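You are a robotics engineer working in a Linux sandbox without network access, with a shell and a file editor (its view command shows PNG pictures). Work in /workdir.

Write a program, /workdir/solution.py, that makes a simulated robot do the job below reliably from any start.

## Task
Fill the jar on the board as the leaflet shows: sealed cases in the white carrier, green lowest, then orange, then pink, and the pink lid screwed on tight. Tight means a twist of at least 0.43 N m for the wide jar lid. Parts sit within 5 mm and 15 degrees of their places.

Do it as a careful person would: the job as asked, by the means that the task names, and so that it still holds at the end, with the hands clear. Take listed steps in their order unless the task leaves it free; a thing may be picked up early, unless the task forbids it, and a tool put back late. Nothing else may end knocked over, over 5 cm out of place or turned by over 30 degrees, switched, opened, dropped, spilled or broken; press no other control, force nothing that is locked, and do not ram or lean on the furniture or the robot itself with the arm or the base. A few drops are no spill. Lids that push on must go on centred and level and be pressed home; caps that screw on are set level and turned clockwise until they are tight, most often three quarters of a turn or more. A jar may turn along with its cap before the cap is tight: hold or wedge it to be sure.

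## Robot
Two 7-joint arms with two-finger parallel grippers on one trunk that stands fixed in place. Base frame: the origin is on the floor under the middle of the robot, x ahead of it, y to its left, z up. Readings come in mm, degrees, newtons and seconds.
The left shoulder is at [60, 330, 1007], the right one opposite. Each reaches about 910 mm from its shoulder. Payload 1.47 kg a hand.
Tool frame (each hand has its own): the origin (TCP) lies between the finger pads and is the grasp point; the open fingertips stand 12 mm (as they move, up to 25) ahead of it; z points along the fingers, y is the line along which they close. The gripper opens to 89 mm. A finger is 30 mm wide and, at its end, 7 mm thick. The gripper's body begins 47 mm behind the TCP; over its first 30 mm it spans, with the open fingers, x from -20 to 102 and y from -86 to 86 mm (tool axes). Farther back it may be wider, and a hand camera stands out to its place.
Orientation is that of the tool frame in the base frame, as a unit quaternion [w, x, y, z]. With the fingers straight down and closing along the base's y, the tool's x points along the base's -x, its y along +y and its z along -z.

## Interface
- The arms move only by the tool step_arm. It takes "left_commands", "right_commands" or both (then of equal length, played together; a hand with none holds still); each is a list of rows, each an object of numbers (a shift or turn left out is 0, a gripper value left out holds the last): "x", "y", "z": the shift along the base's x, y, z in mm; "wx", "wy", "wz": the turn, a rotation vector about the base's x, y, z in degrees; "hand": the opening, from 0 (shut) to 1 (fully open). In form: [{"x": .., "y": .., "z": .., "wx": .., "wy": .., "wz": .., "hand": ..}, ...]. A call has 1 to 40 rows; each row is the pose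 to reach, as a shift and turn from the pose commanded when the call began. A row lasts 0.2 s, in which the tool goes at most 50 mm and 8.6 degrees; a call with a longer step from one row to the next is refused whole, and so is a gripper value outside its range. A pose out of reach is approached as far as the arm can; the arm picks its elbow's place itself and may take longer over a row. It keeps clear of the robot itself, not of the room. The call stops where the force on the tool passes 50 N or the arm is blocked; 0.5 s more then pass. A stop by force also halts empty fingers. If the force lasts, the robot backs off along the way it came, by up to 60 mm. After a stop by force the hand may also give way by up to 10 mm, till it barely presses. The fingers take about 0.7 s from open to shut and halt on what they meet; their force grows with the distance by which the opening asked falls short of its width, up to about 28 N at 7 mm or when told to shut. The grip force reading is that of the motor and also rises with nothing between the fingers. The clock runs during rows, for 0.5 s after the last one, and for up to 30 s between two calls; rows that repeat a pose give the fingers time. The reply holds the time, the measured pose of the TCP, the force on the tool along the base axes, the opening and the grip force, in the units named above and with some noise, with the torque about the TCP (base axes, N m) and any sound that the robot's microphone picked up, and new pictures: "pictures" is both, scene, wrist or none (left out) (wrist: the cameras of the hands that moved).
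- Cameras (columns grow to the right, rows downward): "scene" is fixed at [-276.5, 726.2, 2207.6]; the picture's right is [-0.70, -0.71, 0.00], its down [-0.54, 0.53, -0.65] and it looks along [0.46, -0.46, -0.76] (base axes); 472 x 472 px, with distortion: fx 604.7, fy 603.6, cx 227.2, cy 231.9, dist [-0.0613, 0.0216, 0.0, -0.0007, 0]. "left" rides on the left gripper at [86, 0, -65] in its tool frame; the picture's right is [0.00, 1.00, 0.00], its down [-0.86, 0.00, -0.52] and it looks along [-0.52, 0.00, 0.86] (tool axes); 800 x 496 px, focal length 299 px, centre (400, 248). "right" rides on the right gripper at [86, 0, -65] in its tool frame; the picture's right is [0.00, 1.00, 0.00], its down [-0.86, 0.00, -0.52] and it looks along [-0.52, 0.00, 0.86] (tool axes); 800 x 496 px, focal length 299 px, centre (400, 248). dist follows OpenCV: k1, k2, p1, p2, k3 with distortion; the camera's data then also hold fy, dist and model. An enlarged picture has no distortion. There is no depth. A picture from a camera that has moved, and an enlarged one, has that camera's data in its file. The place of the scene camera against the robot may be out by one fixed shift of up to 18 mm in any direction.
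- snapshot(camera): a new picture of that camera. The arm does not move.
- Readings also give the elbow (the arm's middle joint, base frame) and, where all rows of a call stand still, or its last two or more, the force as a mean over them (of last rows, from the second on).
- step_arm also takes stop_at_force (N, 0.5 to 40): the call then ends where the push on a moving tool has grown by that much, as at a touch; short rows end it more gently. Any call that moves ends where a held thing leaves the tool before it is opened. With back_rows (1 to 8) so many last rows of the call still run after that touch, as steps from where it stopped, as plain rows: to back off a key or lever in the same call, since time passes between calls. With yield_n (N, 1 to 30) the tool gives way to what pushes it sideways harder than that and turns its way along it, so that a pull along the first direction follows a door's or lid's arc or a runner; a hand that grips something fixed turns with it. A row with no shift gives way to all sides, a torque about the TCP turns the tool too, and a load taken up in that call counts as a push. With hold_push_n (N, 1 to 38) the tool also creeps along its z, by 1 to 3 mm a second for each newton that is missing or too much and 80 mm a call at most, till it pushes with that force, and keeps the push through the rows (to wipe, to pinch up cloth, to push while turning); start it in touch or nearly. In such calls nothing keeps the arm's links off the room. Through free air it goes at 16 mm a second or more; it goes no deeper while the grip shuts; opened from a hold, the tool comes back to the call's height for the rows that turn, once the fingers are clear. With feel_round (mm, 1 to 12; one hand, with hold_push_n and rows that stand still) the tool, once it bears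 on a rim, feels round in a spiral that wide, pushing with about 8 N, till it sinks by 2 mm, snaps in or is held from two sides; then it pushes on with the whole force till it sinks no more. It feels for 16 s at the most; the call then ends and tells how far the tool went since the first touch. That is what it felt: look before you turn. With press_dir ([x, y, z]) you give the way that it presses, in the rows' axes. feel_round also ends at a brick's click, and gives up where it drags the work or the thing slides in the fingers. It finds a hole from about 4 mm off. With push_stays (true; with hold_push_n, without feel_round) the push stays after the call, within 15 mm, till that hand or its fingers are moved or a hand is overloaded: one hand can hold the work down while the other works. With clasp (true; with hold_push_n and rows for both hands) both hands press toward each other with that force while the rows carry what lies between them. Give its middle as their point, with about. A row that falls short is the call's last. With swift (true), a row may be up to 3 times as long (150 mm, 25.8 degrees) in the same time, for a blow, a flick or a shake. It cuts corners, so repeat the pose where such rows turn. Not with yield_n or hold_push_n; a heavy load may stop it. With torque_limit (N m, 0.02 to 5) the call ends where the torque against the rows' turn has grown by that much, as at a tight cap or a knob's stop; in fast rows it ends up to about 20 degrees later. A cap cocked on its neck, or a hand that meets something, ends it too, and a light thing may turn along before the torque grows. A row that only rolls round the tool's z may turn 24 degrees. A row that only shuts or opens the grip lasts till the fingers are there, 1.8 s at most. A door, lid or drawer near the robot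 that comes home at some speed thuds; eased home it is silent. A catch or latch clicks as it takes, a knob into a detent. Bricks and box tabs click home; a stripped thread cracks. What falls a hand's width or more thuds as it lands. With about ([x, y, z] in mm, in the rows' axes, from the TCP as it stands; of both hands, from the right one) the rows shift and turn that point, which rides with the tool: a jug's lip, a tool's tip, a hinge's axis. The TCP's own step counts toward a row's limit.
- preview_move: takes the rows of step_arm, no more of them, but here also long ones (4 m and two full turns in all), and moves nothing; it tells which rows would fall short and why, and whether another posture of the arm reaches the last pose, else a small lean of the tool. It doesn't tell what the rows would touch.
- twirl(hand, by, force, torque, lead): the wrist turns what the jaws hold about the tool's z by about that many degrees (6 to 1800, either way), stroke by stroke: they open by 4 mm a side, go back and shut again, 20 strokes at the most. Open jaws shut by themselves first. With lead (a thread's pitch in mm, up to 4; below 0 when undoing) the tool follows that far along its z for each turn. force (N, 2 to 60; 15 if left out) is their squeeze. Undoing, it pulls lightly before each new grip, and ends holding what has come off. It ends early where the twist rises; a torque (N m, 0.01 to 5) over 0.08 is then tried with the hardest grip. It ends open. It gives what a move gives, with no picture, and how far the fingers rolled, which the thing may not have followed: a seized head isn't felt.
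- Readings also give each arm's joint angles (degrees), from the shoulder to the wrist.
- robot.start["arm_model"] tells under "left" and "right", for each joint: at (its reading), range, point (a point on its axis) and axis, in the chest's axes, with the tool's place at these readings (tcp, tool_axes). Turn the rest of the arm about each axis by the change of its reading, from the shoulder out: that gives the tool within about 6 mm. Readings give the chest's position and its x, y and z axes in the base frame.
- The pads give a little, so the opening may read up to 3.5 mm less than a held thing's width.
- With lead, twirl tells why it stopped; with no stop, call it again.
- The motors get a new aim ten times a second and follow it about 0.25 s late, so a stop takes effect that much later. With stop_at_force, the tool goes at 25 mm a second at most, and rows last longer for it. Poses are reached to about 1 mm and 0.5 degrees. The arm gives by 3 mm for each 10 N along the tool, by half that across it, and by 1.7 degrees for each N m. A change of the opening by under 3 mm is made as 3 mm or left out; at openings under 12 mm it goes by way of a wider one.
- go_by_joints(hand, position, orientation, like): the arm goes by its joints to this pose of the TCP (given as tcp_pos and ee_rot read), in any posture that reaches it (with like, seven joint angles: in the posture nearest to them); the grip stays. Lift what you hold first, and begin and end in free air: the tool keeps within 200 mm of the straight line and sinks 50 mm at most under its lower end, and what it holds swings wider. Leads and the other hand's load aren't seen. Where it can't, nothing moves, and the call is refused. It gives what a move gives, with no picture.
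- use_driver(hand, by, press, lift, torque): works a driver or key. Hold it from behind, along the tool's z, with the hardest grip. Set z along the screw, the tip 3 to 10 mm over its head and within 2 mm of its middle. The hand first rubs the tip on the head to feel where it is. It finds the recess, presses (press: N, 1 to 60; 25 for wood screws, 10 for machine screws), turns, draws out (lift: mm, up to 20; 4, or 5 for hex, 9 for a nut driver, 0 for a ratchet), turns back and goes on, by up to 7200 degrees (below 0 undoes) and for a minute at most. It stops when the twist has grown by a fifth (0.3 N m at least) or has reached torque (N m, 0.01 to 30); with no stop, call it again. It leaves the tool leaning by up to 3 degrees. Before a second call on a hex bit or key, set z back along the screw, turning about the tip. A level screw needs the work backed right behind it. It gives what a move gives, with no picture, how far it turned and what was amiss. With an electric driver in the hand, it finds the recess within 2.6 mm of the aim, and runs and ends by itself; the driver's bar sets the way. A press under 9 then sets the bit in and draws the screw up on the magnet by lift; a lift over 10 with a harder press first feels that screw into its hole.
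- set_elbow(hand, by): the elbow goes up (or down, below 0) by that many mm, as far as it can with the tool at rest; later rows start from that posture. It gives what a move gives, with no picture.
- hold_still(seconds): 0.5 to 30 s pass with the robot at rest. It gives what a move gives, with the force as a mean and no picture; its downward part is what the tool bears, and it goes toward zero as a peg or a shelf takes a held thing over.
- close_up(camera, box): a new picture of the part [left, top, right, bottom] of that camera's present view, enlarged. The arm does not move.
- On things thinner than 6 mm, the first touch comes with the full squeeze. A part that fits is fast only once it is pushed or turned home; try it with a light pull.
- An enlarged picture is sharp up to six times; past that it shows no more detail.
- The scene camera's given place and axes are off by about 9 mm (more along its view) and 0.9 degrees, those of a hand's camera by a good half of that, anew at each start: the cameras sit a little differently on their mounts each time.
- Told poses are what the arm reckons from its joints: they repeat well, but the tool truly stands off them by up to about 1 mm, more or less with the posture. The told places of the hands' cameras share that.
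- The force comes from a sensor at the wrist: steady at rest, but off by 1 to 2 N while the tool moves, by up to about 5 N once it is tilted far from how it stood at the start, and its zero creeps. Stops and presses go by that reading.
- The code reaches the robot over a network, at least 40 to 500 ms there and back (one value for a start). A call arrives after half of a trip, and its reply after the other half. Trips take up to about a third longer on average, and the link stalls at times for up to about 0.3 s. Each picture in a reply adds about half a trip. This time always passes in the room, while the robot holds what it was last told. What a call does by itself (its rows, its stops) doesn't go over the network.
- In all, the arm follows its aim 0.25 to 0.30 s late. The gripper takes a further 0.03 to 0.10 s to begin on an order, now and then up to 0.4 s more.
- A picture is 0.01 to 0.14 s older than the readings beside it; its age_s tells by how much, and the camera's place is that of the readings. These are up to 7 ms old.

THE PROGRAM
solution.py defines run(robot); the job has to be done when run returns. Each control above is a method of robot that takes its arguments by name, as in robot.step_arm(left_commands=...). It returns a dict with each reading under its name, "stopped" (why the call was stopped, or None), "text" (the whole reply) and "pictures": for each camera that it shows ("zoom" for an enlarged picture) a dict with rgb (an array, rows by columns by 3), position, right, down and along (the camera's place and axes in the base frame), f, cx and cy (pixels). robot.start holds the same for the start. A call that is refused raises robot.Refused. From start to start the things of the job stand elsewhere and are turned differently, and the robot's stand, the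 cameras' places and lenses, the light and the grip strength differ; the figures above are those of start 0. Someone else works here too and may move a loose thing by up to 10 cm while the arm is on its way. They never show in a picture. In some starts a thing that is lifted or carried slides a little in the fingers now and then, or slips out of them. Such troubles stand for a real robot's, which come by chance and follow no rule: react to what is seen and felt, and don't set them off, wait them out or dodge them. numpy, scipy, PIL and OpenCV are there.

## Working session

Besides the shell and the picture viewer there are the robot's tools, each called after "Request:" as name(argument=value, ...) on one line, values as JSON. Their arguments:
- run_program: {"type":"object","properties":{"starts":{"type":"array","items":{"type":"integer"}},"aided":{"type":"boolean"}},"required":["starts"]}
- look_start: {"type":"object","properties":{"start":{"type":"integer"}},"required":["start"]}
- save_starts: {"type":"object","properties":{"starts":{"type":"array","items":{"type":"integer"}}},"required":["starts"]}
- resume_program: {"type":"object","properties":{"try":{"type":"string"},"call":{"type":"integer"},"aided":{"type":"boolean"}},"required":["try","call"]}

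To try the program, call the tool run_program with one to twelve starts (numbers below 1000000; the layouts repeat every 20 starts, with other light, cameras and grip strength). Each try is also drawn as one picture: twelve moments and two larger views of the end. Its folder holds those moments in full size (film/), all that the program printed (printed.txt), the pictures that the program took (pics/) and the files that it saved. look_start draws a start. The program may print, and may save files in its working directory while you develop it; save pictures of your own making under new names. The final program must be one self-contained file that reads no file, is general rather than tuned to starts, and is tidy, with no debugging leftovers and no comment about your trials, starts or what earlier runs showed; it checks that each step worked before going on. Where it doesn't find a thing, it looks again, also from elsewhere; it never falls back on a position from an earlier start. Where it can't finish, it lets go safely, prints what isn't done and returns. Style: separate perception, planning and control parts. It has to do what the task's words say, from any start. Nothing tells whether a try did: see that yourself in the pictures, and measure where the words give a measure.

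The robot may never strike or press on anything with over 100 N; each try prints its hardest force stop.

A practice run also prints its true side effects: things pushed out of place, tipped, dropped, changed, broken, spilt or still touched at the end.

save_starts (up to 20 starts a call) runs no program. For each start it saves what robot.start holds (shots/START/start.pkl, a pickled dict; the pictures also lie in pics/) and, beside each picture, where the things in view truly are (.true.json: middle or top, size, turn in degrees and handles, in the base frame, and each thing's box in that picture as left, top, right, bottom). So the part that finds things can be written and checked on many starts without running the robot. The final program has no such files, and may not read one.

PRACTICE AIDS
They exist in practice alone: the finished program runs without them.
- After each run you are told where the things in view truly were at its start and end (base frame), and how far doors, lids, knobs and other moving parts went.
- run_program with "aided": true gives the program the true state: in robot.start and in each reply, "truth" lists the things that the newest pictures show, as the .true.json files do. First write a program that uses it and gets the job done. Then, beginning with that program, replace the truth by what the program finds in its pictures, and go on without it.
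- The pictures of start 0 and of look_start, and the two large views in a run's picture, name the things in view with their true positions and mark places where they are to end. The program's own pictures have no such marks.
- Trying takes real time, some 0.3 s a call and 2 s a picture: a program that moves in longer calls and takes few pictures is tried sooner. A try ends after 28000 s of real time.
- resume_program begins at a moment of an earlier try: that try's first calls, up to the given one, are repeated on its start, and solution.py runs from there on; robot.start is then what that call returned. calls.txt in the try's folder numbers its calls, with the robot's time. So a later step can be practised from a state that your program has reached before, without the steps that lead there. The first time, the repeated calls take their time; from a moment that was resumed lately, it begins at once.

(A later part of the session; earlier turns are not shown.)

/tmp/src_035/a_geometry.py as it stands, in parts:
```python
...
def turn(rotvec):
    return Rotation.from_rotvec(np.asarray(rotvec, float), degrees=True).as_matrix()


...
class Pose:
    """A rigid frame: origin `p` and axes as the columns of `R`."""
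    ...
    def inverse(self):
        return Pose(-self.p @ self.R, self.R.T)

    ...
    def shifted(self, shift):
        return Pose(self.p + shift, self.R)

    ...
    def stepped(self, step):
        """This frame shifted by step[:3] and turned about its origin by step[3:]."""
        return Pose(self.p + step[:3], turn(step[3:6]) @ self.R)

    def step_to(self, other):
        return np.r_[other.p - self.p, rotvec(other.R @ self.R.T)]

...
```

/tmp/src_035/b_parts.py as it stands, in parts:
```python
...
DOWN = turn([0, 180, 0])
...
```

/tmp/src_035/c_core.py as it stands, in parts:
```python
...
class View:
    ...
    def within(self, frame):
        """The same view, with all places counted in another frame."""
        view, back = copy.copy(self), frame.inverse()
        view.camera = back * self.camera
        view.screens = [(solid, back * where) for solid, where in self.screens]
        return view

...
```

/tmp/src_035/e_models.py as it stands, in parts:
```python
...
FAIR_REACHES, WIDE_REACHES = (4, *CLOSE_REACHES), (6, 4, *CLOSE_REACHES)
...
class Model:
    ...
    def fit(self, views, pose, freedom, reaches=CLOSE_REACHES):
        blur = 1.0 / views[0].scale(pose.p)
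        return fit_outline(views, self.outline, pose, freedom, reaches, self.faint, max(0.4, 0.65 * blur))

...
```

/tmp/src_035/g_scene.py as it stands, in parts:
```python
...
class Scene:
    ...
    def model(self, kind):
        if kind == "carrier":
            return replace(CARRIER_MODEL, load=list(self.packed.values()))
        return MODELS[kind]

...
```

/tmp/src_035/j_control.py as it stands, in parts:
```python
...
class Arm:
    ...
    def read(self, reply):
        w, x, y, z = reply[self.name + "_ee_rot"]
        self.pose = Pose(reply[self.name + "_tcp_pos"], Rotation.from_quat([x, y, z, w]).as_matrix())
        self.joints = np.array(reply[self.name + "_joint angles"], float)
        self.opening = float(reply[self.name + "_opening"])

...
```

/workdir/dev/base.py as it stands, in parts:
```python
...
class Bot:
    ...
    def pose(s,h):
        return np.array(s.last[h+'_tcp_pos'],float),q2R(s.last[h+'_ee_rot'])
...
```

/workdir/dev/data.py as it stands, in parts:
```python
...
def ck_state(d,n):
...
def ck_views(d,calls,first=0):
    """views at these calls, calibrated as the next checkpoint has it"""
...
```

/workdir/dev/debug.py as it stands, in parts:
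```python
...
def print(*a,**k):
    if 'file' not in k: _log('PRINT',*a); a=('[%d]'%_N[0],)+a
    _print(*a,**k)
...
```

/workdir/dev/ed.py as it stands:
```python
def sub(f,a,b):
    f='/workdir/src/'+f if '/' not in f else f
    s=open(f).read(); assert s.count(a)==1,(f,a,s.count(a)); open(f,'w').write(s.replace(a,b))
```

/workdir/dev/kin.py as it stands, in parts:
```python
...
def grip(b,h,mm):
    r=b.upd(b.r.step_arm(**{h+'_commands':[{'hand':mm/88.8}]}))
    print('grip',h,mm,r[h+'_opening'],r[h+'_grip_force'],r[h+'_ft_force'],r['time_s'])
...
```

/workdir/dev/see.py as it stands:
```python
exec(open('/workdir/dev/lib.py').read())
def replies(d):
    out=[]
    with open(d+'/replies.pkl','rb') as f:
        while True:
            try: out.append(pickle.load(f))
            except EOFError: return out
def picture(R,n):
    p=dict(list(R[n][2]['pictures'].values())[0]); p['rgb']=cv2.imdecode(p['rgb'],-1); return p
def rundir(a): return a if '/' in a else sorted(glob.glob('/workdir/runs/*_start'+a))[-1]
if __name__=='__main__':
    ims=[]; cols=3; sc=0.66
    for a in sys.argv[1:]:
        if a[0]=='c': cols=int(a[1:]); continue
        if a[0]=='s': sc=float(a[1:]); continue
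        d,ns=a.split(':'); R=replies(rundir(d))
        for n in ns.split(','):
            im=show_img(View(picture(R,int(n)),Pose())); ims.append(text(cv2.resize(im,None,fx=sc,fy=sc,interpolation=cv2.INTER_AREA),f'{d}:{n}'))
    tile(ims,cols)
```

View /tmp/a.png

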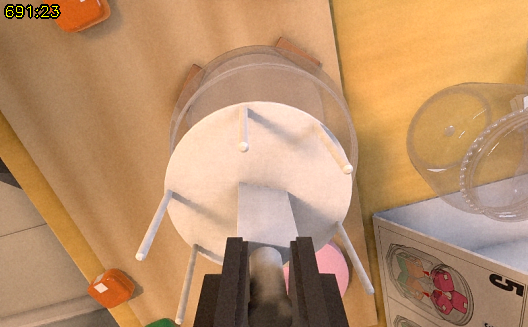

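```bash
cd /workdir; cat > /tmp/fh.py <<'E'
exec(open('/workdir/dev/data.py').read())
d='/workdir/runs/035_start691'
s,arms,_=ck_state(d,23); grip=arms['right']['grip']; pose=grip.inverse(); print(pose.p,pose.yaw,pose.tilt)
for n in (23,26):
    (v,),_=ck_views(d,[n]); v=v.within(v.tool); m=s.model('carrier')
    for name,st in [('none',pose)]+[('x%d'%k,pose.shifted([k,0,0])) for k in (-8,-4,4,8)]+[('z%d'%k,pose.shifted([0,0,k])) for k in (-5,7)]+[('pitch%d'%k,Pose(R=turn([0,k,0]))*pose) for k in (-8,-4,4,8)]+[('y%d'%k,pose.shifted([0,k,0])) for k in (-4,4)]+[('yaw%d'%k,Pose(R=turn([0,0,k]))*pose) for k in (-8,8)]:
        f=m.fit([v],st,(3,0.03*97,3,3,6,3),FAIR_REACHES); print(n,name,'%.2f'%f.support,pose.step_to(f.pose).round(1))
E
python3 /tmp/fh.py; grep -h "find_held" runs/03[015]_start*/log.txt | awk '{print}' | sed 's/[][]/ /g' | awk '{z=$8; s=$5; k=(z>80)?"carrier":(z>40)?"lid":"case"; n[k]++; if (s<=0.4) {b[k]++; print}} END{for(k in n) print k,n[k],b[k]+0}'
```

```text
[ 0.    0.   96.95] 0.0 180.0
23 none 0.28 [-0.9 -0.9  0.3 -0.8  0.7 -0.8]
23 x-8 0.80 [-7.4 -4.3 -4.2  2.9 -2.2 -1. ]
23 x-4 0.39 [-4.7 -2.5 -0.8  0.9  0.7 -0.4]
23 x4 0.27 [ 4.  -1.2  0.5  0.7 -1.3  0.1]
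23 x8 0.32 [ 9.  -0.7  0.7  0.2  1.4 -1. ]
23 z-5 0.34 [-0.1 -1.4 -4.2  1.   3.6 -0.2]
23 z7 0.27 [-0.5 -0.5  7.8 -0.2 -0.  -0.4]
23 pitch-8 0.57 [-8.5 -3.8 -0.9  1.9 -3.8 -1. ]
23 pitch-4 0.55 [-8.6 -3.7 -0.5  1.8 -3.9 -0.9]
23 pitch4 0.34 [ 9.7 -0.2 -0.6 -0.3  5.5 -0.4]
23 pitch8 0.29 [14.7 -0.2 -0.9 -0.4  9.3 -0.8]
23 y-4 0.31 [-1.8 -3.5  1.9  1.2  0.6  0.2]
23 y4 0.27 [ 1.8  3.3 -1.7 -0.7 -0.3  0.4]
23 yaw-8 0.31 [ 0.2 -1.2 -0.9 -0.7  0.1 -7.3]
23 yaw8 0.27 [ 1.1  0.1 -1.4  0.3 -0.4  7.1]
26 none 0.29 [ 0.5 -0.6 -0.3  0.8  0.3  0.1]
26 x-8 0.84 [-7.4 -4.3 -4.1  2.9 -2.4 -1. ]
26 x-4 0.47 [-5.7 -3.5 -2.2  1.8  0.3 -0.5]
26 x4 0.28 [ 2.4 -1.   0.5  1.  -0.5 -1.2]
26 x8 0.25 [ 7.6  0.3  0.3 -0.5  0.5 -0.3]
26 z-5 0.35 [-1.9 -0.8 -3.   0.5  2.2  0.7]
26 z7 0.24 [ 0.3 -0.7  6.9  0.   0.3 -0.9]
26 pitch-8 0.38 [-10.9  -1.4  -1.6   0.6  -6.5   0.5]
26 pitch-4 0.59 [-8.4 -3.7 -0.8  1.9 -3.6 -1. ]
26 pitch4 0.25 [ 7.3 -0.1  0.6  0.2  3.6 -1.1]
26 pitch8 0.27 [12.4  0.1 -0.  -0.2  6.9 -2.4]
26 y-4 0.29 [-2.3 -4.2 -0.4  1.2 -2.6  1.3]
26 y4 0.27 [ 0.5  3.1 -0.3 -0.1 -1.7  1.3]
26 yaw-8 0.27 [ 0.7 -0.9  0.  -0.2 -0.6 -8. ]
26 yaw8 0.26 [ 0.7 -0.4  0.5  0.3 -0.3  7. ]
 100 193.9     find_held sup 0.24   0.6 -1.4 95.7  yaw 150.7 tilt 179.6
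  23  61.1     find_held sup 0.29  -0.9 -0.9 97.3  yaw -88.2 tilt 179.0
  26  66.6     find_held sup 0.29   0.5 -0.6 96.6  yaw 27.0 tilt 179.1
lid 35 0
carrier 78 3
case 371 0
```

```bash
cd /workdir; cat > /tmp/fh2.py <<'E'
exec(open('/workdir/dev/data.py').read())
import re,time
def new(view, model, pose):
    steps = [(0, 0, 0, 0, 0, 0), (0, 0, 7, 0, 0, 0), (0, 0, 3, 0, 12, 0), (0, 0, 3, 0, -12, 0)]
    steps += [(x, 0, z, 0, 0, 0) for x in (-7, 7) for z in (-4, 4)] + [(0, 0, -5, 0, 0, 0)]
    freedom = (3, 0.03 * pose.p[2], 3, 3, 6, 3)
    fits = [model.fit([view], pose.stepped(np.array(step)), freedom, FAIR_REACHES) for step in steps]
    best = max(fits, key=lambda fit: fit.support + 0.1 * (fit is fits[0]))
    again = model.fit([view], best.pose, freedom, FAIR_REACHES)
    return fits[0],best,again
for d in sorted(glob.glob('/workdir/runs/03[015]_start*')):
    L=open(d+'/log.txt').read().split('\n'); cks=sorted(int(os.path.basename(f)[:-4]) for f in glob.glob(d+'/ck/*.pkl'))
    for l in L:
        m=re.match(r'\[ *(\d+).*find_held sup ([\d.]+) \[(.*?)\] yaw (\S+) tilt (\S+)',l)
        if not m: continue
        n=int(m[1]); p=np.array(m[3].split(),float); sup=float(m[2])
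        kind='carrier' if p[2]>80 else 'lid' if p[2]>40 else None
        if not kind or sup>{'carrier':0.62,'lid':0.47}[kind]: continue
        (v,),_=ck_views(d,[n]); s,_,_=ck_state(d,min(c for c in cks if c>=n) if kind=='lid' else max(c for c in cks if c<n)); v=v.within(v.tool)
        best=None
        pose=Pose([0,0,96.95 if kind=='carrier' else 49.8],turn([0,0,float(m[4])])@DOWN)
        if kind=='carrier':
            pose=max((Pose(pose.p,turn([0,0,y])@DOWN) for y in range(0,120,15)),key=lambda q:max(s.model(kind).fit([v],q.shifted([x,0,0]),(3,3,3,3,6,1),FAIR_REACHES).support for x in(-7,0,7)))
        a,b,c=new(v,s.model(kind),pose)
        print(d[-3:],n,kind,len(s.packed),'log %.2f'%sup,p,'| best %.2f'%b.support,pose.step_to(b.pose).round(1),'| again %.2f'%c.support,b.pose.step_to(c.pose).round(1))
E
timeout 550 python3 /tmp/fh2.py
```

```text
660 111 carrier 3 log 0.58 [-0.5 -0.3 95.3] | best 0.59 [-0.5 -0.3 -1.6  0.3 -0.4  2.5] | again 0.60 [ 0.  -0.  -0.2 -0.  -0.   0.1]
660 136 carrier 3 log 0.58 [-0.9 -0.4 97.3] | best 0.56 [-0.8 -0.4  0.3  0.3 -0.1 -0.1] | again 0.56 [-0.3  0.   0.2 -0.  -0.2 -0.1]
660 180 carrier 3 log 0.58 [-1.  -0.1 97.2] | best 0.57 [-1.  -0.1  0.3  0.2 -0.3 -0.1] | again 0.57 [-0. -0. -0.  0. -0.  0.]
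663 23 carrier 0 log 0.54 [-0.7 -0.  96.2] | best 0.55 [-1.   0.  -0.5  0.3  0.4 -0.3] | again 0.55 [-0.1  0.   0.1  0.  -0.1  0. ]
663 168 carrier 6 log 0.60 [ 0.   0.4 97.2] | best 0.58 [ 0.1  0.4  0.2 -0.3 -0.9 -0.4] | again 0.59 [ 0.  0. -0.  0. -0. -0.]
664 246 carrier 5 log 0.56 [ 0.3 -0.1 96.7] | best 0.56 [ 0.1 -0.1 -0.1  0.4 -0.1  0. ] | again 0.57 [ 0.  -0.1 -0.1  0.1 -0.   0. ]
665 276 lid 9 log 0.47 [-0.4  0.1 49.8] | best 0.46 [-0.6  0.  -0.  -0.  -0.1 -0.2] | again 0.45 [ 0.   0.   0.   0.  -0.  -0.2]
667 23 carrier 0 log 0.61 [-1.2 -0.1 96.2] | best 0.62 [-1.2 -0.1 -0.7 -0.  -0.2  0.2] | again 0.62 [-0.  0.  0. -0. -0. -0.]
667 196 carrier 6 log 0.52 [-0.   0.2 97.3] | best 0.50 [-0.3  0.1  0.8 -0.1 -0.2 -0.1] | again 0.51 [-0.3 -0.1  0.4  0.1  0.1 -0.3]
668 23 carrier 0 log 0.57 [-0.4  0.2 96.5] | best 0.56 [-0.4  0.2 -0.4 -0.2  0.1  0.4] | again 0.57 [-0.   0.  -0.  -0.   0.1  0. ]
668 100 carrier 2 log 0.24 [ 0.6 -1.4 95.7] | best 0.25 [ 1.9 -2.  -0.9  0.2  1.5  0.6] | again 0.26 [ 0.7 -1.2 -0.1  0.7  0.2  0.4]
670 23 carrier 0 log 0.61 [ 0.1  0.3 96.4] | best 0.60 [ 0.1  0.3 -0.5 -0.2  0.3 -0.2] | again 0.60 [ 0.  0. -0. -0.  0. -0.]
673 23 carrier 0 log 0.59 [ 0.2 -0.  96.8] | best 0.57 [ 0.1 -0.  -0.1 -0.   0.3 -0.6] | again 0.57 [-0. -0.  0. -0. -0. -0.]
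673 219 lid 9 log 0.47 [ 0.9  0.  50.1] | best 0.47 [ 1.   0.   0.3 -0.1  0.1 -0.1] | again 0.47 [ 0.  -0.   0.  -0.  -0.  -0.1]
674 23 carrier 0 log 0.56 [ 1.5 -0.6 96.5] | best 0.56 [ 1.4 -0.6 -0.3  0.5 -0.3  0.6] | again 0.57 [ 0.1 -0.  -0.1  0.   0.  -0. ]
675 23 carrier 0 log 0.54 [-1.4 -0.3 96.4] | best 0.54 [-1.5 -0.3 -0.4  0.6  0.2  0.1] | again 0.54 [-0.  0.  0.  0. -0. -0.]
675 176 carrier 6 log 0.52 [-0.5  0.  97.6] | best 0.50 [-0.6  0.1  0.6 -0.  -0.3 -0.6] | again 0.50 [-0.   0.   0.  -0.  -0.  -0.1]
675 279 lid 9 log 0.47 [-0.5 -0.  49.7] | best 0.48 [-0.4 -0.1 -0.1 -0.1  0.2  0.3] | again 0.48 [ 0.   0.   0.  -0.  -0.   0.3]
676 34 carrier 0 log 0.57 [-1.4  0.1 97.1] | best 0.57 [-1.4  0.1  0.1 -0.1  0.1  1. ] | again 0.56 [-0.1  0.   0.1 -0.  -0.  -0. ]
676 221 lid 9 log 0.46 [ 0.8 -0.1 49.5] | best 0.46 [ 0.8 -0.1 -0.3 -0.   0.2 -0. ] | again 0.46 [ 0. -0. -0. -0. -0. -0.]
678 23 carrier 0 log 0.57 [-0.3  0.1 96.5] | best 0.55 [ 0.   0.1 -0.7  0.1  0.3  0.3] | again 0.55 [ 0. -0. -0.  0.  0.  0.]
679 205 carrier 6 log 0.62 [-0.2 -0.  97.2] | best 0.62 [-0.2 -0.1  0.2  0.  -0.2 -0.1] | again 0.62 [-0.  0.  0. -0. -0.  0.]
680 198 lid 9 log 0.47 [ 0.6 -0.1 49.4] | best 0.48 [ 0.5 -0.  -0.3  0.1 -0.2 -0.2] | again 0.48 [ 0.  -0.  -0.   0.   0.  -0.2]
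683 23 carrier 0 log 0.53 [-1.3 -0.5 97.1] | best 0.53 [-1.3 -0.5  0.2  0.8  0.2  0.2] | again 0.52 [-0. -0.  0.  0. -0. -0.]
684 197 lid 9 log 0.46 [-0.5  0.  49.7] | best 0.45 [-0.5  0.  -0.1 -0.1 -0.   0.1] | again 0.46 [-0.   0.   0.   0.  -0.   0.4]
685 136 carrier 3 log 0.52 [-1.7  2.2 96.6] | best 0.52 [-1.7  2.2 -0.3 -1.4 -1.   0.8] | again 0.51 [-0.  0. -0.  0. -0.  0.]
687 23 carrier 0 log 0.58 [-0.   0.4 96.8] | best 0.58 [ 0.   0.4 -0.2 -0.4 -0.5 -0.2] | again 0.58 [ 0.  0. -0. -0. -0. -0.]
688 23 carrier 0 log 0.51 [-0.8  0.1 96.7] | best 0.52 [-1.1  0.   0.1 -0.2  0.2  0.4] | again 0.52 [-0.3 -0.   0.3  0.   0.1  0.2]
690 24 carrier 0 log 0.49 [-0.  -0.3 97.3] | best 0.50 [-0.1 -0.2  0.4 -0.   0.3  0.2] | again 0.49 [-0.1 -0.   0.1  0.  -0.   0. ]
690 145 carrier 3 log 0.57 [ 0.4  0.  96.6] | best 0.55 [ 0.4 -0.  -0.3 -0.1  0.1 -0.1] | again 0.55 [ 0.  0. -0.  0. -0. -0.]
691 23 carrier 0 log 0.29 [-0.9 -0.9 97.3] | best 0.79 [-7.4 -4.3 -4.3  2.9 -2.3 -1. ] | again 0.79 [ 0. -0.  0.  0.  0.  0.]
691 26 carrier 0 log 0.29 [ 0.5 -0.6 96.6] | best 0.83 [-7.4 -4.3 -4.2  3.  -2.3 -1. ] | again 0.83 [-0. -0.  0.  0.  0. -0.]
691 42 carrier 0 log 0.52 [ 0.9 -2.3 92.9] | best 0.56 [ 1.5 -2.8 -6.4  1.8  0.9 -2.1] | again 0.53 [ 0.1 -0.  -0.2 -0.1 -0.  -0.1]
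693 23 carrier 0 log 0.58 [-0.2 -0.3 96.8] | best 0.57 [-0.2 -0.3 -0.1  0.6  0.   0.1] | again 0.58 [-0.  0.  0.  0.  0.  0.]
693 121 carrier 3 log 0.60 [-1.6  0.2 97.7] | best 0.59 [-1.4  0.1  0.5 -0.2 -0.4 -1.3] | again 0.60 [-0.2  0.2  0.3 -0.1  0.1 -0.5]
694 23 carrier 0 log 0.58 [-0.1 -0.3 96.6] | best 0.58 [ 0.1 -0.4 -0.5  0.3  0.1  0. ] | again 0.58 [ 0. -0. -0.  0.  0.  0.]
695 23 carrier 0 log 0.58 [-0.8 -0.  97.3] | best 0.58 [-1.  -0.   0.5  0.  -0.5 -0.7] | again 0.58 [-0.1 -0.   0.1 -0.1  0.1 -0.4]
695 121 carrier 3 log 0.49 [-0.5 -0.2 97.6] | best 0.49 [-0.2 -0.2  0.5  0.  -0.1 -0.1] | again 0.49 [-0. -0.  0.  0.  0. -0.]
```

```bash
cd /workdir; ls; ls src; wc -l src/*.py; grep -n "def find_held" -A60 src/f_find.py
```

```text
build.sh
dev
exp
pics
runs
shots
solution.py
src
start0
a_geometry.py
b_parts.py
c_core.py
d_calib.py
e_models.py
f_find.py
g_scene.py
h_reach.py
i_plan.py
j_control.py
k_job.py
   163 src/a_geometry.py
   104 src/b_parts.py
   187 src/c_core.py
    35 src/d_calib.py
    95 src/e_models.py
   325 src/f_find.py
   216 src/g_scene.py
    68 src/h_reach.py
   373 src/i_plan.py
   144 src/j_control.py
   584 src/k_job.py
  2294 total
232:def find_held(view, model, pose):
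233-    """A thing that had this pose between the fingers and may have slid or swung; all in the tool's frame."""
234-    steps = [(0, 0, 0, 0, 0, 0), (0, 0, 7, 0, 0, 0), (0, 0, 3, 0, 12, 0), (0, 0, 3, 0, -12, 0)]
235-    freedom = (3, 0.03 * pose.p[2], 3, 3, 6, 3)
236-    fits = [model.fit([view], pose.stepped(np.array(step)), freedom, FAIR_REACHES) for step in steps]
237-    return max(fits, key=lambda fit: fit.support + 0.1 * (fit is fits[0]))
238-
239-
240-def find_carrier_in_jar(view, model, last_yaw):
241-    """The carrier on the jar's floor; the view is one in the board's frame."""
242-    starts = [Pose.level(JAR_FLOOR * UP, last_yaw + yaw) for yaw in range(-60, 60, 10)]
243-    starts += [Pose.level(JAR_FLOOR * UP + 4 * heading(side), last_yaw) for side in range(0, 360, 45)]
244-    return max((model.fit([view], start, (4, 4, 0.7, 0, 0, 5), WIDE_REACHES) for start in starts),
245-               key=lambda fit: fit.support)
246-
247-
248-def find_lid_on_jar(view):
249-    """The lid on the jar's neck; the view is one in the board's frame."""
250-    return max((LID_MODEL.fit([view], Pose(LID_LOOSE * UP), (spread, spread, 5, spread + 1, spread + 1, 0), reaches)
251-                for spread, reaches in ((3, (5, 3, 2, 1.2, 0.8)), (10, (16, 10, 6, 4, 2, 1.2, 0.8)))),
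252-               key=lambda fit: fit.support)
253-
254-
255-def cover(view, colour, pose):
256-    """The share of a case's top, if it had this pose, that has the colour in the picture; nan if it is hidden."""
257-    top = pose.apply(grid(span(12, 2), span(12, 2), [CASE_HEIGHT / 2]))
258-    pixels = view.project(top[view.sees(top)])
259-    return sample(colour_mask(view, colour).astype(np.float32), pixels).mean() if len(pixels) > 15 else np.nan
260-
261-
262-def find_seated(view, colour, seat):
263-    """The case on or near a seat of the carrier."""
264-    starts = [Pose.level([0, 0, 0], yaw) for yaw in span(30, 10)] + [Pose([-1.5, y, 0]) for y in (-5, 5)]
265-    return max((MODELS[colour].fit([view], seat * start, (3, 3, 1, 3, 3, 6), FAIR_REACHES)
266-                for start in starts), key=lambda fit: fit.support)
267-
268-
269-# The space round the carrier as cells, and a case as points that fill it, in every turn that looks different.
270-CELL = 2.0
271-CELL_AXES = span(90, CELL), span(90, CELL), np.arange(-25.0, 125.0, CELL)
272-CASE_FILL = grid(span(16, 8), span(16, 8), span(8, 8))
273-CASE_FILL = CASE_FILL[CASE_BODY.holds(CASE_FILL, 0)]
274-STRAY_TURNS = np.array([lean @ turn([0, 0, yaw]) for lean in leanings(range(0, 91, 15)) for yaw in range(0, 90, 15)])
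275-
276-
277-def carve(views, colour, known, radius):
278-    """The cells that the pictures allow for a case of this colour, and those of them that no known case explains.
279-
280-    The views are in the carrier's frame, and have the carrier and all known cases as screens.
281-    """
282-    cells = grid(*CELL_AXES)
283-    shown, odd = [], np.zeros(len(cells), bool)
284-    for view in views:
285-        mask, pixels, scale = colour_mask(view, colour).astype(np.uint8), view.project(cells), view.scale(30 * UP)
286-        shown.append(sample(cv2.morphologyEx(mask, cv2.MORPH_CLOSE, disk(6 * scale)), pixels) > 0)
287-        odd |= sample(mask & ~shadow(view, [(CASE_BLOCK, pose) for pose in known], 2.5 * scale), pixels) > 0
288-    free = (np.sum(shown, 0) >= 2) & (cells[:, 2] > 0) & (np.linalg.norm(cells[:, :2], axis=1) < radius)
289-    for solid, where in views[0].screens:
290-        free[free] = ~solid.holds(where.local(cells[free]), -1.0)
291-    for view, coloured in zip(views, shown):
292-        free[free & ~coloured] = ~view.sees(cells[free & ~coloured])
```

```bash
cat /tmp/fh2.py; cat /workdir/build.sh
```

```text
exec(open('/workdir/dev/data.py').read())
import re,time
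def new(view, model, pose):
    steps = [(0, 0, 0, 0, 0, 0), (0, 0, 7, 0, 0, 0), (0, 0, 3, 0, 12, 0), (0, 0, 3, 0, -12, 0)]
    steps += [(x, 0, z, 0, 0, 0) for x in (-7, 7) for z in (-4, 4)] + [(0, 0, -5, 0, 0, 0)]
    freedom = (3, 0.03 * pose.p[2], 3, 3, 6, 3)
    fits = [model.fit([view], pose.stepped(np.array(step)), freedom, FAIR_REACHES) for step in steps]
    best = max(fits, key=lambda fit: fit.support + 0.1 * (fit is fits[0]))
    again = model.fit([view], best.pose, freedom, FAIR_REACHES)
    return fits[0],best,again
for d in sorted(glob.glob('/workdir/runs/03[015]_start*')):
    L=open(d+'/log.txt').read().split('\n'); cks=sorted(int(os.path.basename(f)[:-4]) for f in glob.glob(d+'/ck/*.pkl'))
    for l in L:
        m=re.match(r'\[ *(\d+).*find_held sup ([\d.]+) \[(.*?)\] yaw (\S+) tilt (\S+)',l)
        if not m: continue
        n=int(m[1]); p=np.array(m[3].split(),float); sup=float(m[2])
        kind='carrier' if p[2]>80 else 'lid' if p[2]>40 else None
        if not kind or sup>{'carrier':0.62,'lid':0.47}[kind]: continue
        (v,),_=ck_views(d,[n]); s,_,_=ck_state(d,min(c for c in cks if c>=n) if kind=='lid' else max(c for c in cks if c<n)); v=v.within(v.tool)
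        best=None
        pose=Pose([0,0,96.95 if kind=='carrier' else 49.8],turn([0,0,float(m[4])])@DOWN)
        if kind=='carrier':
            pose=max((Pose(pose.p,turn([0,0,y])@DOWN) for y in range(0,120,15)),key=lambda q:max(s.model(kind).fit([v],q.shifted([x,0,0]),(3,3,3,3,6,1),FAIR_REACHES).support for x in(-7,0,7)))
        a,b,c=new(v,s.model(kind),pose)
        print(d[-3:],n,kind,len(s.packed),'log %.2f'%sup,p,'| best %.2f'%b.support,pose.step_to(b.pose).round(1),'| again %.2f'%c.support,b.pose.step_to(c.pose).round(1))
#!/bin/bash
# usage: build.sh [final | extra.py]
cd /workdir
python3 - "$@" <<'P'
import sys,glob
s='\n\n\n'.join(open(f).read().strip('\n') for f in sorted(glob.glob('src/*.py')))+'\n'
if sys.argv[1:]!=['final']:
    s+=open('dev/debug.py').read()
    for f in sys.argv[1:]: s+='\n'+open(f).read()
open('solution.py','w').write(s); compile(s,'solution.py','exec'); print(len(s.splitlines()),'lines')
P
```

```bash
cd /workdir; python3 - <<'P'
exec(open('/workdir/dev/ed.py').read())
sub('f_find.py', """    steps = [(0, 0, 0, 0, 0, 0), (0, 0, 7, 0, 0, 0), (0, 0, 3, 0, 12, 0), (0, 0, 3, 0, -12, 0)]
""", """    steps = [(0, 0, 0, 0, 0, 0), (0, 0, 7, 0, 0, 0), (0, 0, -5, 0, 0, 0), (0, 0, 3, 0, 12, 0), (0, 0, 3, 0, -12, 0)]
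    steps += [(x, 0, z, 0, 0, 0) for x in (-7, 7) for z in (-4, 4)]
""")
P
cat src/a_geometry.py src/b_parts.py src/c_core.py
```

```text
"""Fill the jar as the leaflet shows: carrier in, green, orange and pink cases, lid on tight.

Lengths are in mm, angles in degrees, and places in the robot's base frame unless said otherwise.
The file has five parts: geometry, perception, planning, control and the job itself.
"""
import collections
import contextlib
import copy
import functools
import itertools
import re
from dataclasses import dataclass, field, replace

import cv2
import numpy as np
from scipy import ndimage
from scipy.spatial import ConvexHull
from scipy.spatial.transform import Rotation

# =====================================================================================
# Geometry
# =====================================================================================

UP = np.array([0.0, 0.0, 1.0])


def unit(v):
    v = np.asarray(v, float)
    return v / (np.linalg.norm(v, axis=-1, keepdims=True) + 1e-12)


def wrap(angle, period=360.0):
    return (angle + period / 2) % period - period / 2


def heading(angle):
    """Level unit vector(s) at the given angle(s) from x."""
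    a = np.radians(angle)
    return np.stack([np.cos(a), np.sin(a), np.zeros_like(a)], axis=-1)


def bearing(v):
    return float(np.degrees(np.arctan2(v[1], v[0])))


def grid(*axes):
    return np.stack(np.meshgrid(*axes, indexing="ij"), axis=-1).reshape(-1, len(axes))


def span(half, step):
    return np.arange(-round(half / step), round(half / step) + 1) * step


def turn(rotvec):
    return Rotation.from_rotvec(np.asarray(rotvec, float), degrees=True).as_matrix()


def rotvec(matrix):
    return Rotation.from_matrix(matrix).as_rotvec(degrees=True)


class Pose:
    """A rigid frame: origin `p` and axes as the columns of `R`."""

    def __init__(self, p=(0, 0, 0), R=None):
        self.p = np.array(p, float)
        self.R = np.eye(3) if R is None else np.array(R, float)

    @staticmethod
    def level(p, yaw=0.0):
        return Pose(p, turn([0, 0, yaw]))

    def __mul__(self, other):
        return Pose(self.apply(other.p), self.R @ other.R)

    def inverse(self):
        return Pose(-self.p @ self.R, self.R.T)

    def apply(self, points):
        return np.asarray(points, float) @ self.R.T + self.p

    def local(self, points):
        return (np.asarray(points, float) - self.p) @ self.R

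    def shifted(self, shift):
        return Pose(self.p + shift, self.R)

    def at_height(self, z):
        return Pose([self.p[0], self.p[1], z], self.R)

    def stepped(self, step):
        """This frame shifted by step[:3] and turned about its origin by step[3:]."""
        return Pose(self.p + step[:3], turn(step[3:6]) @ self.R)

    def step_to(self, other):
        return np.r_[other.p - self.p, rotvec(other.R @ self.R.T)]

    def way_to(self, other, count):
        """Evenly spaced frames on the straight way to another, which is the last of them."""
        step = self.step_to(other)
        return [self.stepped(step * (k + 1) / count) for k in range(count)]

    def near(self, other, mm, degrees):
        step = self.step_to(other)
        return np.linalg.norm(step[:3]) <= mm and np.linalg.norm(step[3:]) <= degrees

    def backed(self, distance):
        """This frame drawn back along its own z."""
        return self.shifted(-distance * self.R[:, 2])

    def levelled(self):
        return Pose.level(self.p, self.yaw)

    @property
    def yaw(self):
        """Turn about the vertical that is left when the tilt is taken out."""
        return float(np.degrees(np.arctan2(self.R[1, 0] - self.R[0, 1], self.R[0, 0] + self.R[1, 1])))

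    @property
    def tilt(self):
        return float(np.degrees(np.arccos(np.clip(self.R[2, 2], -1, 1))))


class Solid:
    """A convex body, given by its corners."""

    def __init__(self, corners):
        self.corners = np.asarray(corners, float)
        self.hull = ConvexHull(self.corners)
        self.planes = np.unique(self.hull.equations.round(4), axis=0)
        self.bounds = self.corners.min(0), self.corners.max(0)

    def wires(self, spacing=6.0):
        """Points along the edges and across the faces."""
        pairs = {tuple(sorted(pair)) for face in self.hull.simplices for pair in itertools.combinations(face, 2)}
        points = np.concatenate([np.linspace(a, b, int(np.linalg.norm(b - a) / spacing) + 2)
                                 for a, b in self.corners[np.array(sorted(pairs))]])
        return points[np.unique(np.round(points * 2 / spacing), axis=0, return_index=True)[1]]

    def holds(self, points, margin):
        """Which of the points lie in the body, grown by the margin."""
        inside = np.all((points > self.bounds[0] - margin) & (points < self.bounds[1] + margin), axis=1)
        inside[inside] = (points[inside] @ self.planes[:, :3].T + self.planes[:, 3]).max(1) < margin
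        return inside

    def hides(self, points, eye, margin):
        """Whether the body, grown by the margin, lies between each point and the eye."""
        here = points @ self.planes[:, :3].T + self.planes[:, 3] - margin
        there = self.planes[:, :3] @ eye + self.planes[:, 3] - margin
        crossing = here / np.where(here == there, 1e-9, here - there)
        enter = np.where(here > 0, np.where(there < 0, crossing, 2), 0).max(1)
        leave = np.where((here <= 0) & (there > 0), crossing, 1).min(1)
        return enter < leave


def box(x, y, z):
    return Solid(grid(x, y, z))


def spindle(profile, sides, centre=(0, 0, 0), phase=0.0):
    """A body of rotation about z with the given (radius, height) pairs."""
    ring = heading(phase + np.arange(sides) * 360.0 / sides)
    return Solid(np.concatenate([radius * ring + z * UP + centre for radius, z in profile]))
# ---- The parts and the gripper -------------------------------------------------------

# Board frame: origin on its top under the jar's axis, x across the board away from the robot.
BOARD_X, BOARD_Y, BOARD_THICKNESS = (-195.0, 75.0), (-280.0, 280.0), 11.0
JAR_HEIGHT, JAR_FLOOR, JAR_MOUTH, JAR_RADIUS = 98.0, 4.0, 54.0, 63.0
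JAR_BODY = spindle([(JAR_RADIUS, 0), (JAR_RADIUS, 80), (58, JAR_HEIGHT)], 24)
JAR_FOOT = spindle([(60.6, 0), (60.6, JAR_FLOOR)], 8, phase=22.5)
CHOCKS = [Solid(Pose.level([0, 0, 0], angle).apply(grid((57, 67), (-17.5, 17.5), (0, 7))))
          for angle in (45, 135, 225, 315)]
BOARD_SLAB = box(BOARD_X, BOARD_Y, (-BOARD_THICKNESS, 0))
TABLE = box((-600, 600), (-900, 900), (-100, -BOARD_THICKNESS))
# The fittings of the workplace: leaflet stand, stock jar, tray and wall.
FITTINGS = [Solid(np.r_[grid((85, 300), (-550, -122), [-11]), grid((182, 300), (-550, -122), [257])]),
            spindle([(46, -11), (46, 122)], 16, (168, -58, 0)),
            box((88, 215), (268, 445), (-11, 12)),
            box((-600, 600), (-900, -540), (-11, 900))]

# Carrier frame: origin under the middle of its disc, x through the middle of a bay.
CARRIER_HEIGHT, CARRIER_FLOOR = 89.0, 3.0
BAYS, BAY_ANGLES, BAY_RADIUS = range(3), (0.0, 120.0, 240.0), 27.5
CARRIER_DISC = spindle([(50.5, 0), (50.5, CARRIER_FLOOR)], 60)
CARRIER_POST = spindle([(15.1, CARRIER_FLOOR), (15.1, 57)], 3, phase=60)
CARRIER_KNOB = spindle([(6.4, 57), (8, 87), (6.9, CARRIER_HEIGHT)], 24)
CARRIER_SPACE = spindle([(52, 0), (52, 60)], 16)
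CARRIER_PINS = [spindle([(1.85, CARRIER_FLOOR), (1.85, 59), (0.9, 60)], 8,
                        turn([0, 0, angle]) @ [44.3, side * 18.25, 0])
                for angle in BAY_ANGLES for side in (1, -1)]

# Lid frame: origin in the middle of its lower rim.
LID_SKIRT, LID_HEIGHT = 18.0, 42.0
LID_TIGHT, LID_PITCH = 0.43, 3.5  # N m, and mm a turn
LID_LOOSE, LID_HOME = 88.8, 85.2  # height of its rim over the board when set on the jar, and when tight
LID_CAP = spindle([(59.1, 0), (59.35, LID_SKIRT - 1.1), (58.2, LID_SKIRT)], 60)
LID_KNOB = spindle([(13.5, LID_SKIRT), (14, LID_HEIGHT - 3), (11.5, LID_HEIGHT)], 24)

# Case frame: origin in its middle, x toward the sealed side, z through the sealed top.
CASE_WIDTH, CASE_HEIGHT = 34.7, 18.2
CASE_WEIGHT, CARRIER_WEIGHT, JAR_WEIGHT = 0.08, 0.35, 1.0  # N
LAYERS = ("green", "orange", "pink")


def rounded_box(half_width, half_height, corner, edge, corner_step=18, edge_step=30):
    corners = []
    for quarter, swing, rise, side in itertools.product(range(4), range(0, 91, corner_step), range(0, 91, edge_step),
                                                        (1, -1)):
        middle = (half_width - corner) * np.sqrt(2) * heading(45 + 90 * quarter)
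        radius = corner - edge + edge * np.cos(np.radians(rise))
        height = half_height - edge + edge * np.sin(np.radians(rise))
        corners.append(middle + radius * heading(90 * quarter + swing) + side * height * UP)
    return Solid(corners)


CASE_BODY = rounded_box(CASE_WIDTH / 2, CASE_HEIGHT / 2, 7.3, 3.0)
CASE_BLOCK = rounded_box(CASE_WIDTH / 2, CASE_HEIGHT / 2, 7.3, 3.0, 45, 90)  # coarser, for a case that is in the way


@dataclass(eq=False)
class Part:
    """What the hand has to know of a kind of part."""
    solids: list
    middle: float   # height of its middle in its own frame
    radius: float   # of a ball about that middle that holds all of it
    width: float    # between the fingers that hold it
    opening: float  # of the fingers on their way to it

    def __post_init__(self):
        self.wires = np.concatenate([solid.wires() for solid in self.solids])
        self.footprint = np.linalg.norm(self.wires[:, :2], axis=1).max()


CASE = Part([CASE_BODY], 0.0, 26.0, CASE_WIDTH, 45.0)
CARRIER = Part([CARRIER_DISC, CARRIER_POST, CARRIER_KNOB] + CARRIER_PINS, 35.0, 62.0, 15.7, 34.0)
LID = Part([LID_CAP, LID_KNOB], 14.0, 62.0, 27.5, 46.0)
PARTS = {"carrier": CARRIER, "lid": LID, **dict.fromkeys(LAYERS, CASE)}

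# The leaflet shows the carrier with one bay toward the robot.
CARRIER_SEATS = [Pose.level([0, 0, JAR_FLOOR], 180.0 + angle) for angle in BAY_ANGLES]


def case_seat(layer, bay):
    """The place of a case in the carrier's frame, with its seal outward."""
    angle = BAY_ANGLES[bay]
    return Pose.level(BAY_RADIUS * heading(angle) + (CARRIER_FLOOR + (layer + 0.5) * CASE_HEIGHT) * UP, angle)


# Tool frame: origin between the pads, x toward the camera, z along the fingers.
FULL_OPENING = 88.8
DOWN = turn([0, 180, 0])
HAND_BODY = [box((-22, 22), (-52, 52), (-80, -47)), box((-60, 45), (-52, 52), (-250, -80)),
             box((72, 106), (-22, 22), (-100, -58)), box((20, 100), (-12, 12), (-125, -75))]


def fingertip(opening):
    """How far the fingertips stand ahead of the TCP."""
    return 25.0 - (opening / 2 - 10.0) ** 2 / 89.0


def finger_solids(opening):
    """Pad, back plate and links of both fingers."""
    inner, tip = opening / 2, fingertip(opening)
    pad = grid((-15.2, 15.2), (inner, inner + 7), (tip - 40, tip))
    plate = grid((-8, 8), (inner, inner + 14), (tip - 42, tip - 11))
    links = np.r_[grid((-8, 8), (inner, inner + 15.5), [tip - 41]), grid((-8, 8), (10, 59 + opening / 3), (-47, -77))]
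    return [Solid(corners * [1, side, 1]) for side in (1, -1) for corners in (pad, plate, links)]
# =====================================================================================
# Perception: pictures and the fitting of outlines
# =====================================================================================


class View:
    """A picture and the pose of the camera that took it (x right, y down, z ahead)."""

    def __init__(self, picture, camera, screens=(), board_chroma=(0.25, -0.32)):
        self.camera = camera
        self.screens = list(screens)  # (solid, pose) of what is in the way
        self.board_chroma = np.array(board_chroma)
        self.f = float(picture["f"])
        self.centre = np.array([picture["cx"], picture["cy"]], float) - 0.5
        self.rgb = np.asarray(picture["rgb"], np.float32)
        self.size = np.array(self.rgb.shape[1::-1])
        floor = np.float32(0.04 * np.percentile(self.rgb[::4, ::4], 90) + 1)  # keeps grain in dark places small
        self.smooth = cv2.GaussianBlur(self.rgb, (0, 0), 0.8) + floor
        self.log = np.log(self.smooth)

    def within(self, frame):
        """The same view, with all places counted in another frame."""
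        view, back = copy.copy(self), frame.inverse()
        view.camera = back * self.camera
        view.screens = [(solid, back * where) for solid, where in self.screens]
        return view

    def behind(self, screens):
        """The same view, with more things that may be in the way."""
        view = copy.copy(self)
        view.screens = self.screens + list(screens)
        return view

    def project(self, points):
        q = self.camera.local(points)
        return self.centre + self.f * q[..., :2] / np.maximum(q[..., 2:], 1e-3)

    def rays(self, pixels):
        q = (np.asarray(pixels, float) - self.centre) / self.f
        return np.concatenate([q, np.ones_like(q[..., :1])], axis=-1) @ self.camera.R.T

    def on_level(self, pixels, z):
        """Where the rays through these pixels meet the height z."""
        rays = self.rays(pixels)
        return self.camera.p + rays * (z - self.camera.p[2]) / np.minimum(rays[..., 2:], -1e-3)

    def scale(self, point):
        """Pixels per mm at a point."""
        return self.f / max(self.camera.local(point)[2], 1.0)

    def shows(self, pixels, margin=2):
        return np.all((pixels >= margin) & (pixels <= self.size - 1 - margin), axis=-1)

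    def sees(self, points):
        """Which points have nothing between them and the camera."""
        seen = np.ones(len(points), bool)
        for solid, where in self.screens:
            seen &= ~solid.hides(where.local(points), where.local(self.camera.p), 1.0)
        return seen


def sample(image, pixels):
    """Bilinear samples of an image at an array of pixel places (..., 2)."""
    pixels = np.asarray(pixels, np.float32)
    flat = pixels.reshape(-1, 2)
    padded = np.zeros((-(-len(flat) // 512) * 512, 2), np.float32)
    padded[:len(flat)] = flat
    values = cv2.remap(image, padded.reshape(-1, 512, 2), None, cv2.INTER_LINEAR,
                       borderMode=cv2.BORDER_REPLICATE)
    return values.reshape(len(padded), -1)[:len(flat)].reshape(pixels.shape[:-1] + image.shape[2:])


@dataclass
class Outline:
    """Points on the edges of a thing, in its own frame."""
    points: np.ndarray
    tangents: np.ndarray
    outward: np.ndarray   # any direction that leads from the thing across the edge
    contrast: np.ndarray  # expected change of log colour on the way out; zero if unknown

    def __getitem__(self, keep):
        return Outline(self.points[keep], self.tangents[keep], self.outward[keep], self.contrast[keep])

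    def __add__(self, other):
        return Outline(*(np.concatenate([a, b]) for a, b in zip(vars(self).values(), vars(other).values())))

    def __len__(self):
        return len(self.points)


GAMMA = 2.2  # a lens blurs light, not pixel values
BRIGHTER = np.ones(3) / np.sqrt(3)
ANY = np.zeros(3)


def line(start, end, count, outward, contrast=ANY):
    points = np.linspace(np.array(start, float), np.array(end, float), count)
    same = np.ones((count, 1))
    return Outline(points, same * unit(points[-1] - points[0]), same * outward, same * contrast)


def circle(radius, z, count, contrast=ANY):
    angles = np.arange(count) * 360.0 / count
    return Outline(radius * heading(angles) + z * UP, heading(angles + 90), heading(angles),
                   np.ones((count, 1)) * contrast)


def joined(outlines):
    outlines = list(outlines)
    return sum(outlines[1:], outlines[0])


def project_outline(view, pose, outline):
    """Pixel places of an outline and its outward normals in the picture."""
    pixels = view.project(pose.apply(outline.points))
    along = unit(view.project(pose.apply(outline.points + 0.05 * outline.tangents)) - pixels)
    normals = np.stack([along[:, 1], -along[:, 0]], axis=1)
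    out = view.project(pose.apply(outline.points + 0.05 * outline.outward)) - pixels
    return pixels, normals * np.where((normals * out).sum(1) < 0, -1, 1)[:, None]


def find_edges(view, pixels, normals, contrast, reach, width):
    """For each point the offset (px) along its normal to the best edge, and that edge's strength."""
    spacing = max(0.5, reach / 16)
    offsets = span(reach + 6 * spacing, spacing)
    sideways = np.linspace(-width, width, 5)[:, None, None, None] * (normals[:, ::-1] * [1, -1])[:, None]
    places = pixels[:, None] + offsets[:, None] * normals[:, None] + sideways
    profiles = sample(view.smooth, places).mean(0) ** GAMMA
    slopes = ndimage.gaussian_filter1d(profiles, 1.4, axis=1, order=1, mode="nearest") * 3.5 / GAMMA
    slopes = (slopes / ndimage.gaussian_filter1d(profiles, 6.0 / spacing, axis=1, mode="nearest"))[:, 5:-5]
    offsets = offsets[5:-5]
    known = contrast.any(1)[:, None]
    strength = np.where(known, (slopes * contrast[:, None]).sum(2), np.linalg.norm(slopes, axis=2))
    peaks = (strength[:, 1:-1] >= strength[:, :-2]) & (strength[:, 1:-1] >= strength[:, 2:])
    nearness = np.exp(-0.8 * (offsets[1:-1] / reach) ** 2)
    best = np.argmax(np.where(peaks, strength[:, 1:-1] * nearness, -1), axis=1) + 1
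    rows = np.arange(len(best))
    before, at, after = (strength[rows, best + k] for k in (-1, 0, 1))
    vertex = np.clip(0.5 * (after - before) / (2 * at - before - after + 1e-9), -0.5, 0.5)
    return offsets[best] + vertex * spacing, np.where(peaks[rows, best - 1], np.maximum(at, 0), 0)


@dataclass
class Fit:
    pose: Pose
    support: float  # share of the outline that lies on an edge of the picture


def fit_outline(views, outline_of, pose, freedom, reaches, faint=0.08, tolerance=0.4):
    """Move a pose till the thing's outline lies on the edges of the pictures.

    outline_of(view, pose) gives the outline that a view should show. `freedom` holds the spread
    allowed for the shift and the turn about the first pose, `reaches` how far (mm) edges are sought
    in each round, and `faint` the strength below which an edge counts less.
    """
    first, support = pose, 0.0
    stiffness = np.r_[1 / np.maximum(np.array(freedom, float), 1e-3), 1 / 0.15] ** 2
    for reach in reaches:
        rows, misses, weights = [], [], []
        for view in views:
            outline = outline_of(view, pose)
            pixels, normals = project_outline(view, pose, outline)
            seen = view.shows(pixels, 3)
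            if not seen.any():
                continue
            outline, pixels, normals = outline[seen], pixels[seen], normals[seen]
            scale = view.scale(pose.apply(outline.points.mean(0)))
            offsets, strength = find_edges(view, pixels, normals, outline.contrast,
                                           max(reach * scale, 1.5), max(0.6 * scale, 1.0))
            columns = [((view.project(pose.stepped(step).apply(outline.points)) - pixels) * normals).sum(1)
                       for step in 0.01 * np.eye(6)]
            # The last column lets the whole outline swell a little, as blur makes it do.
            rows.append(np.c_[np.array(columns).T / (0.01 * scale), np.ones(len(pixels))])
            misses.append(offsets / scale)
            weights.append(strength ** 2 / (strength ** 2 + faint ** 2))
        if not rows:
            return Fit(pose, 0.0)
        rows, misses, weights = map(np.concatenate, (rows, misses, weights))
        strayed, step = np.r_[first.step_to(pose), 0], np.zeros(7)
        for width in (reach, reach / 2, reach / 3, reach / 4, reach / 4):
            width = max(width, tolerance / 2)
            w = weights / (1 + ((misses - rows @ step) / width) ** 2) ** 2 / (2 * width) ** 2
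            step = np.linalg.solve(rows.T @ (rows * w[:, None]) + np.diag(stiffness),
                                   rows.T @ (w * misses) - stiffness * strayed)
        pose = pose.stepped(step)
        support = float(np.mean(weights * np.exp(-0.5 * ((misses - rows @ step) / tolerance) ** 2)))
    return Fit(pose, support)
```

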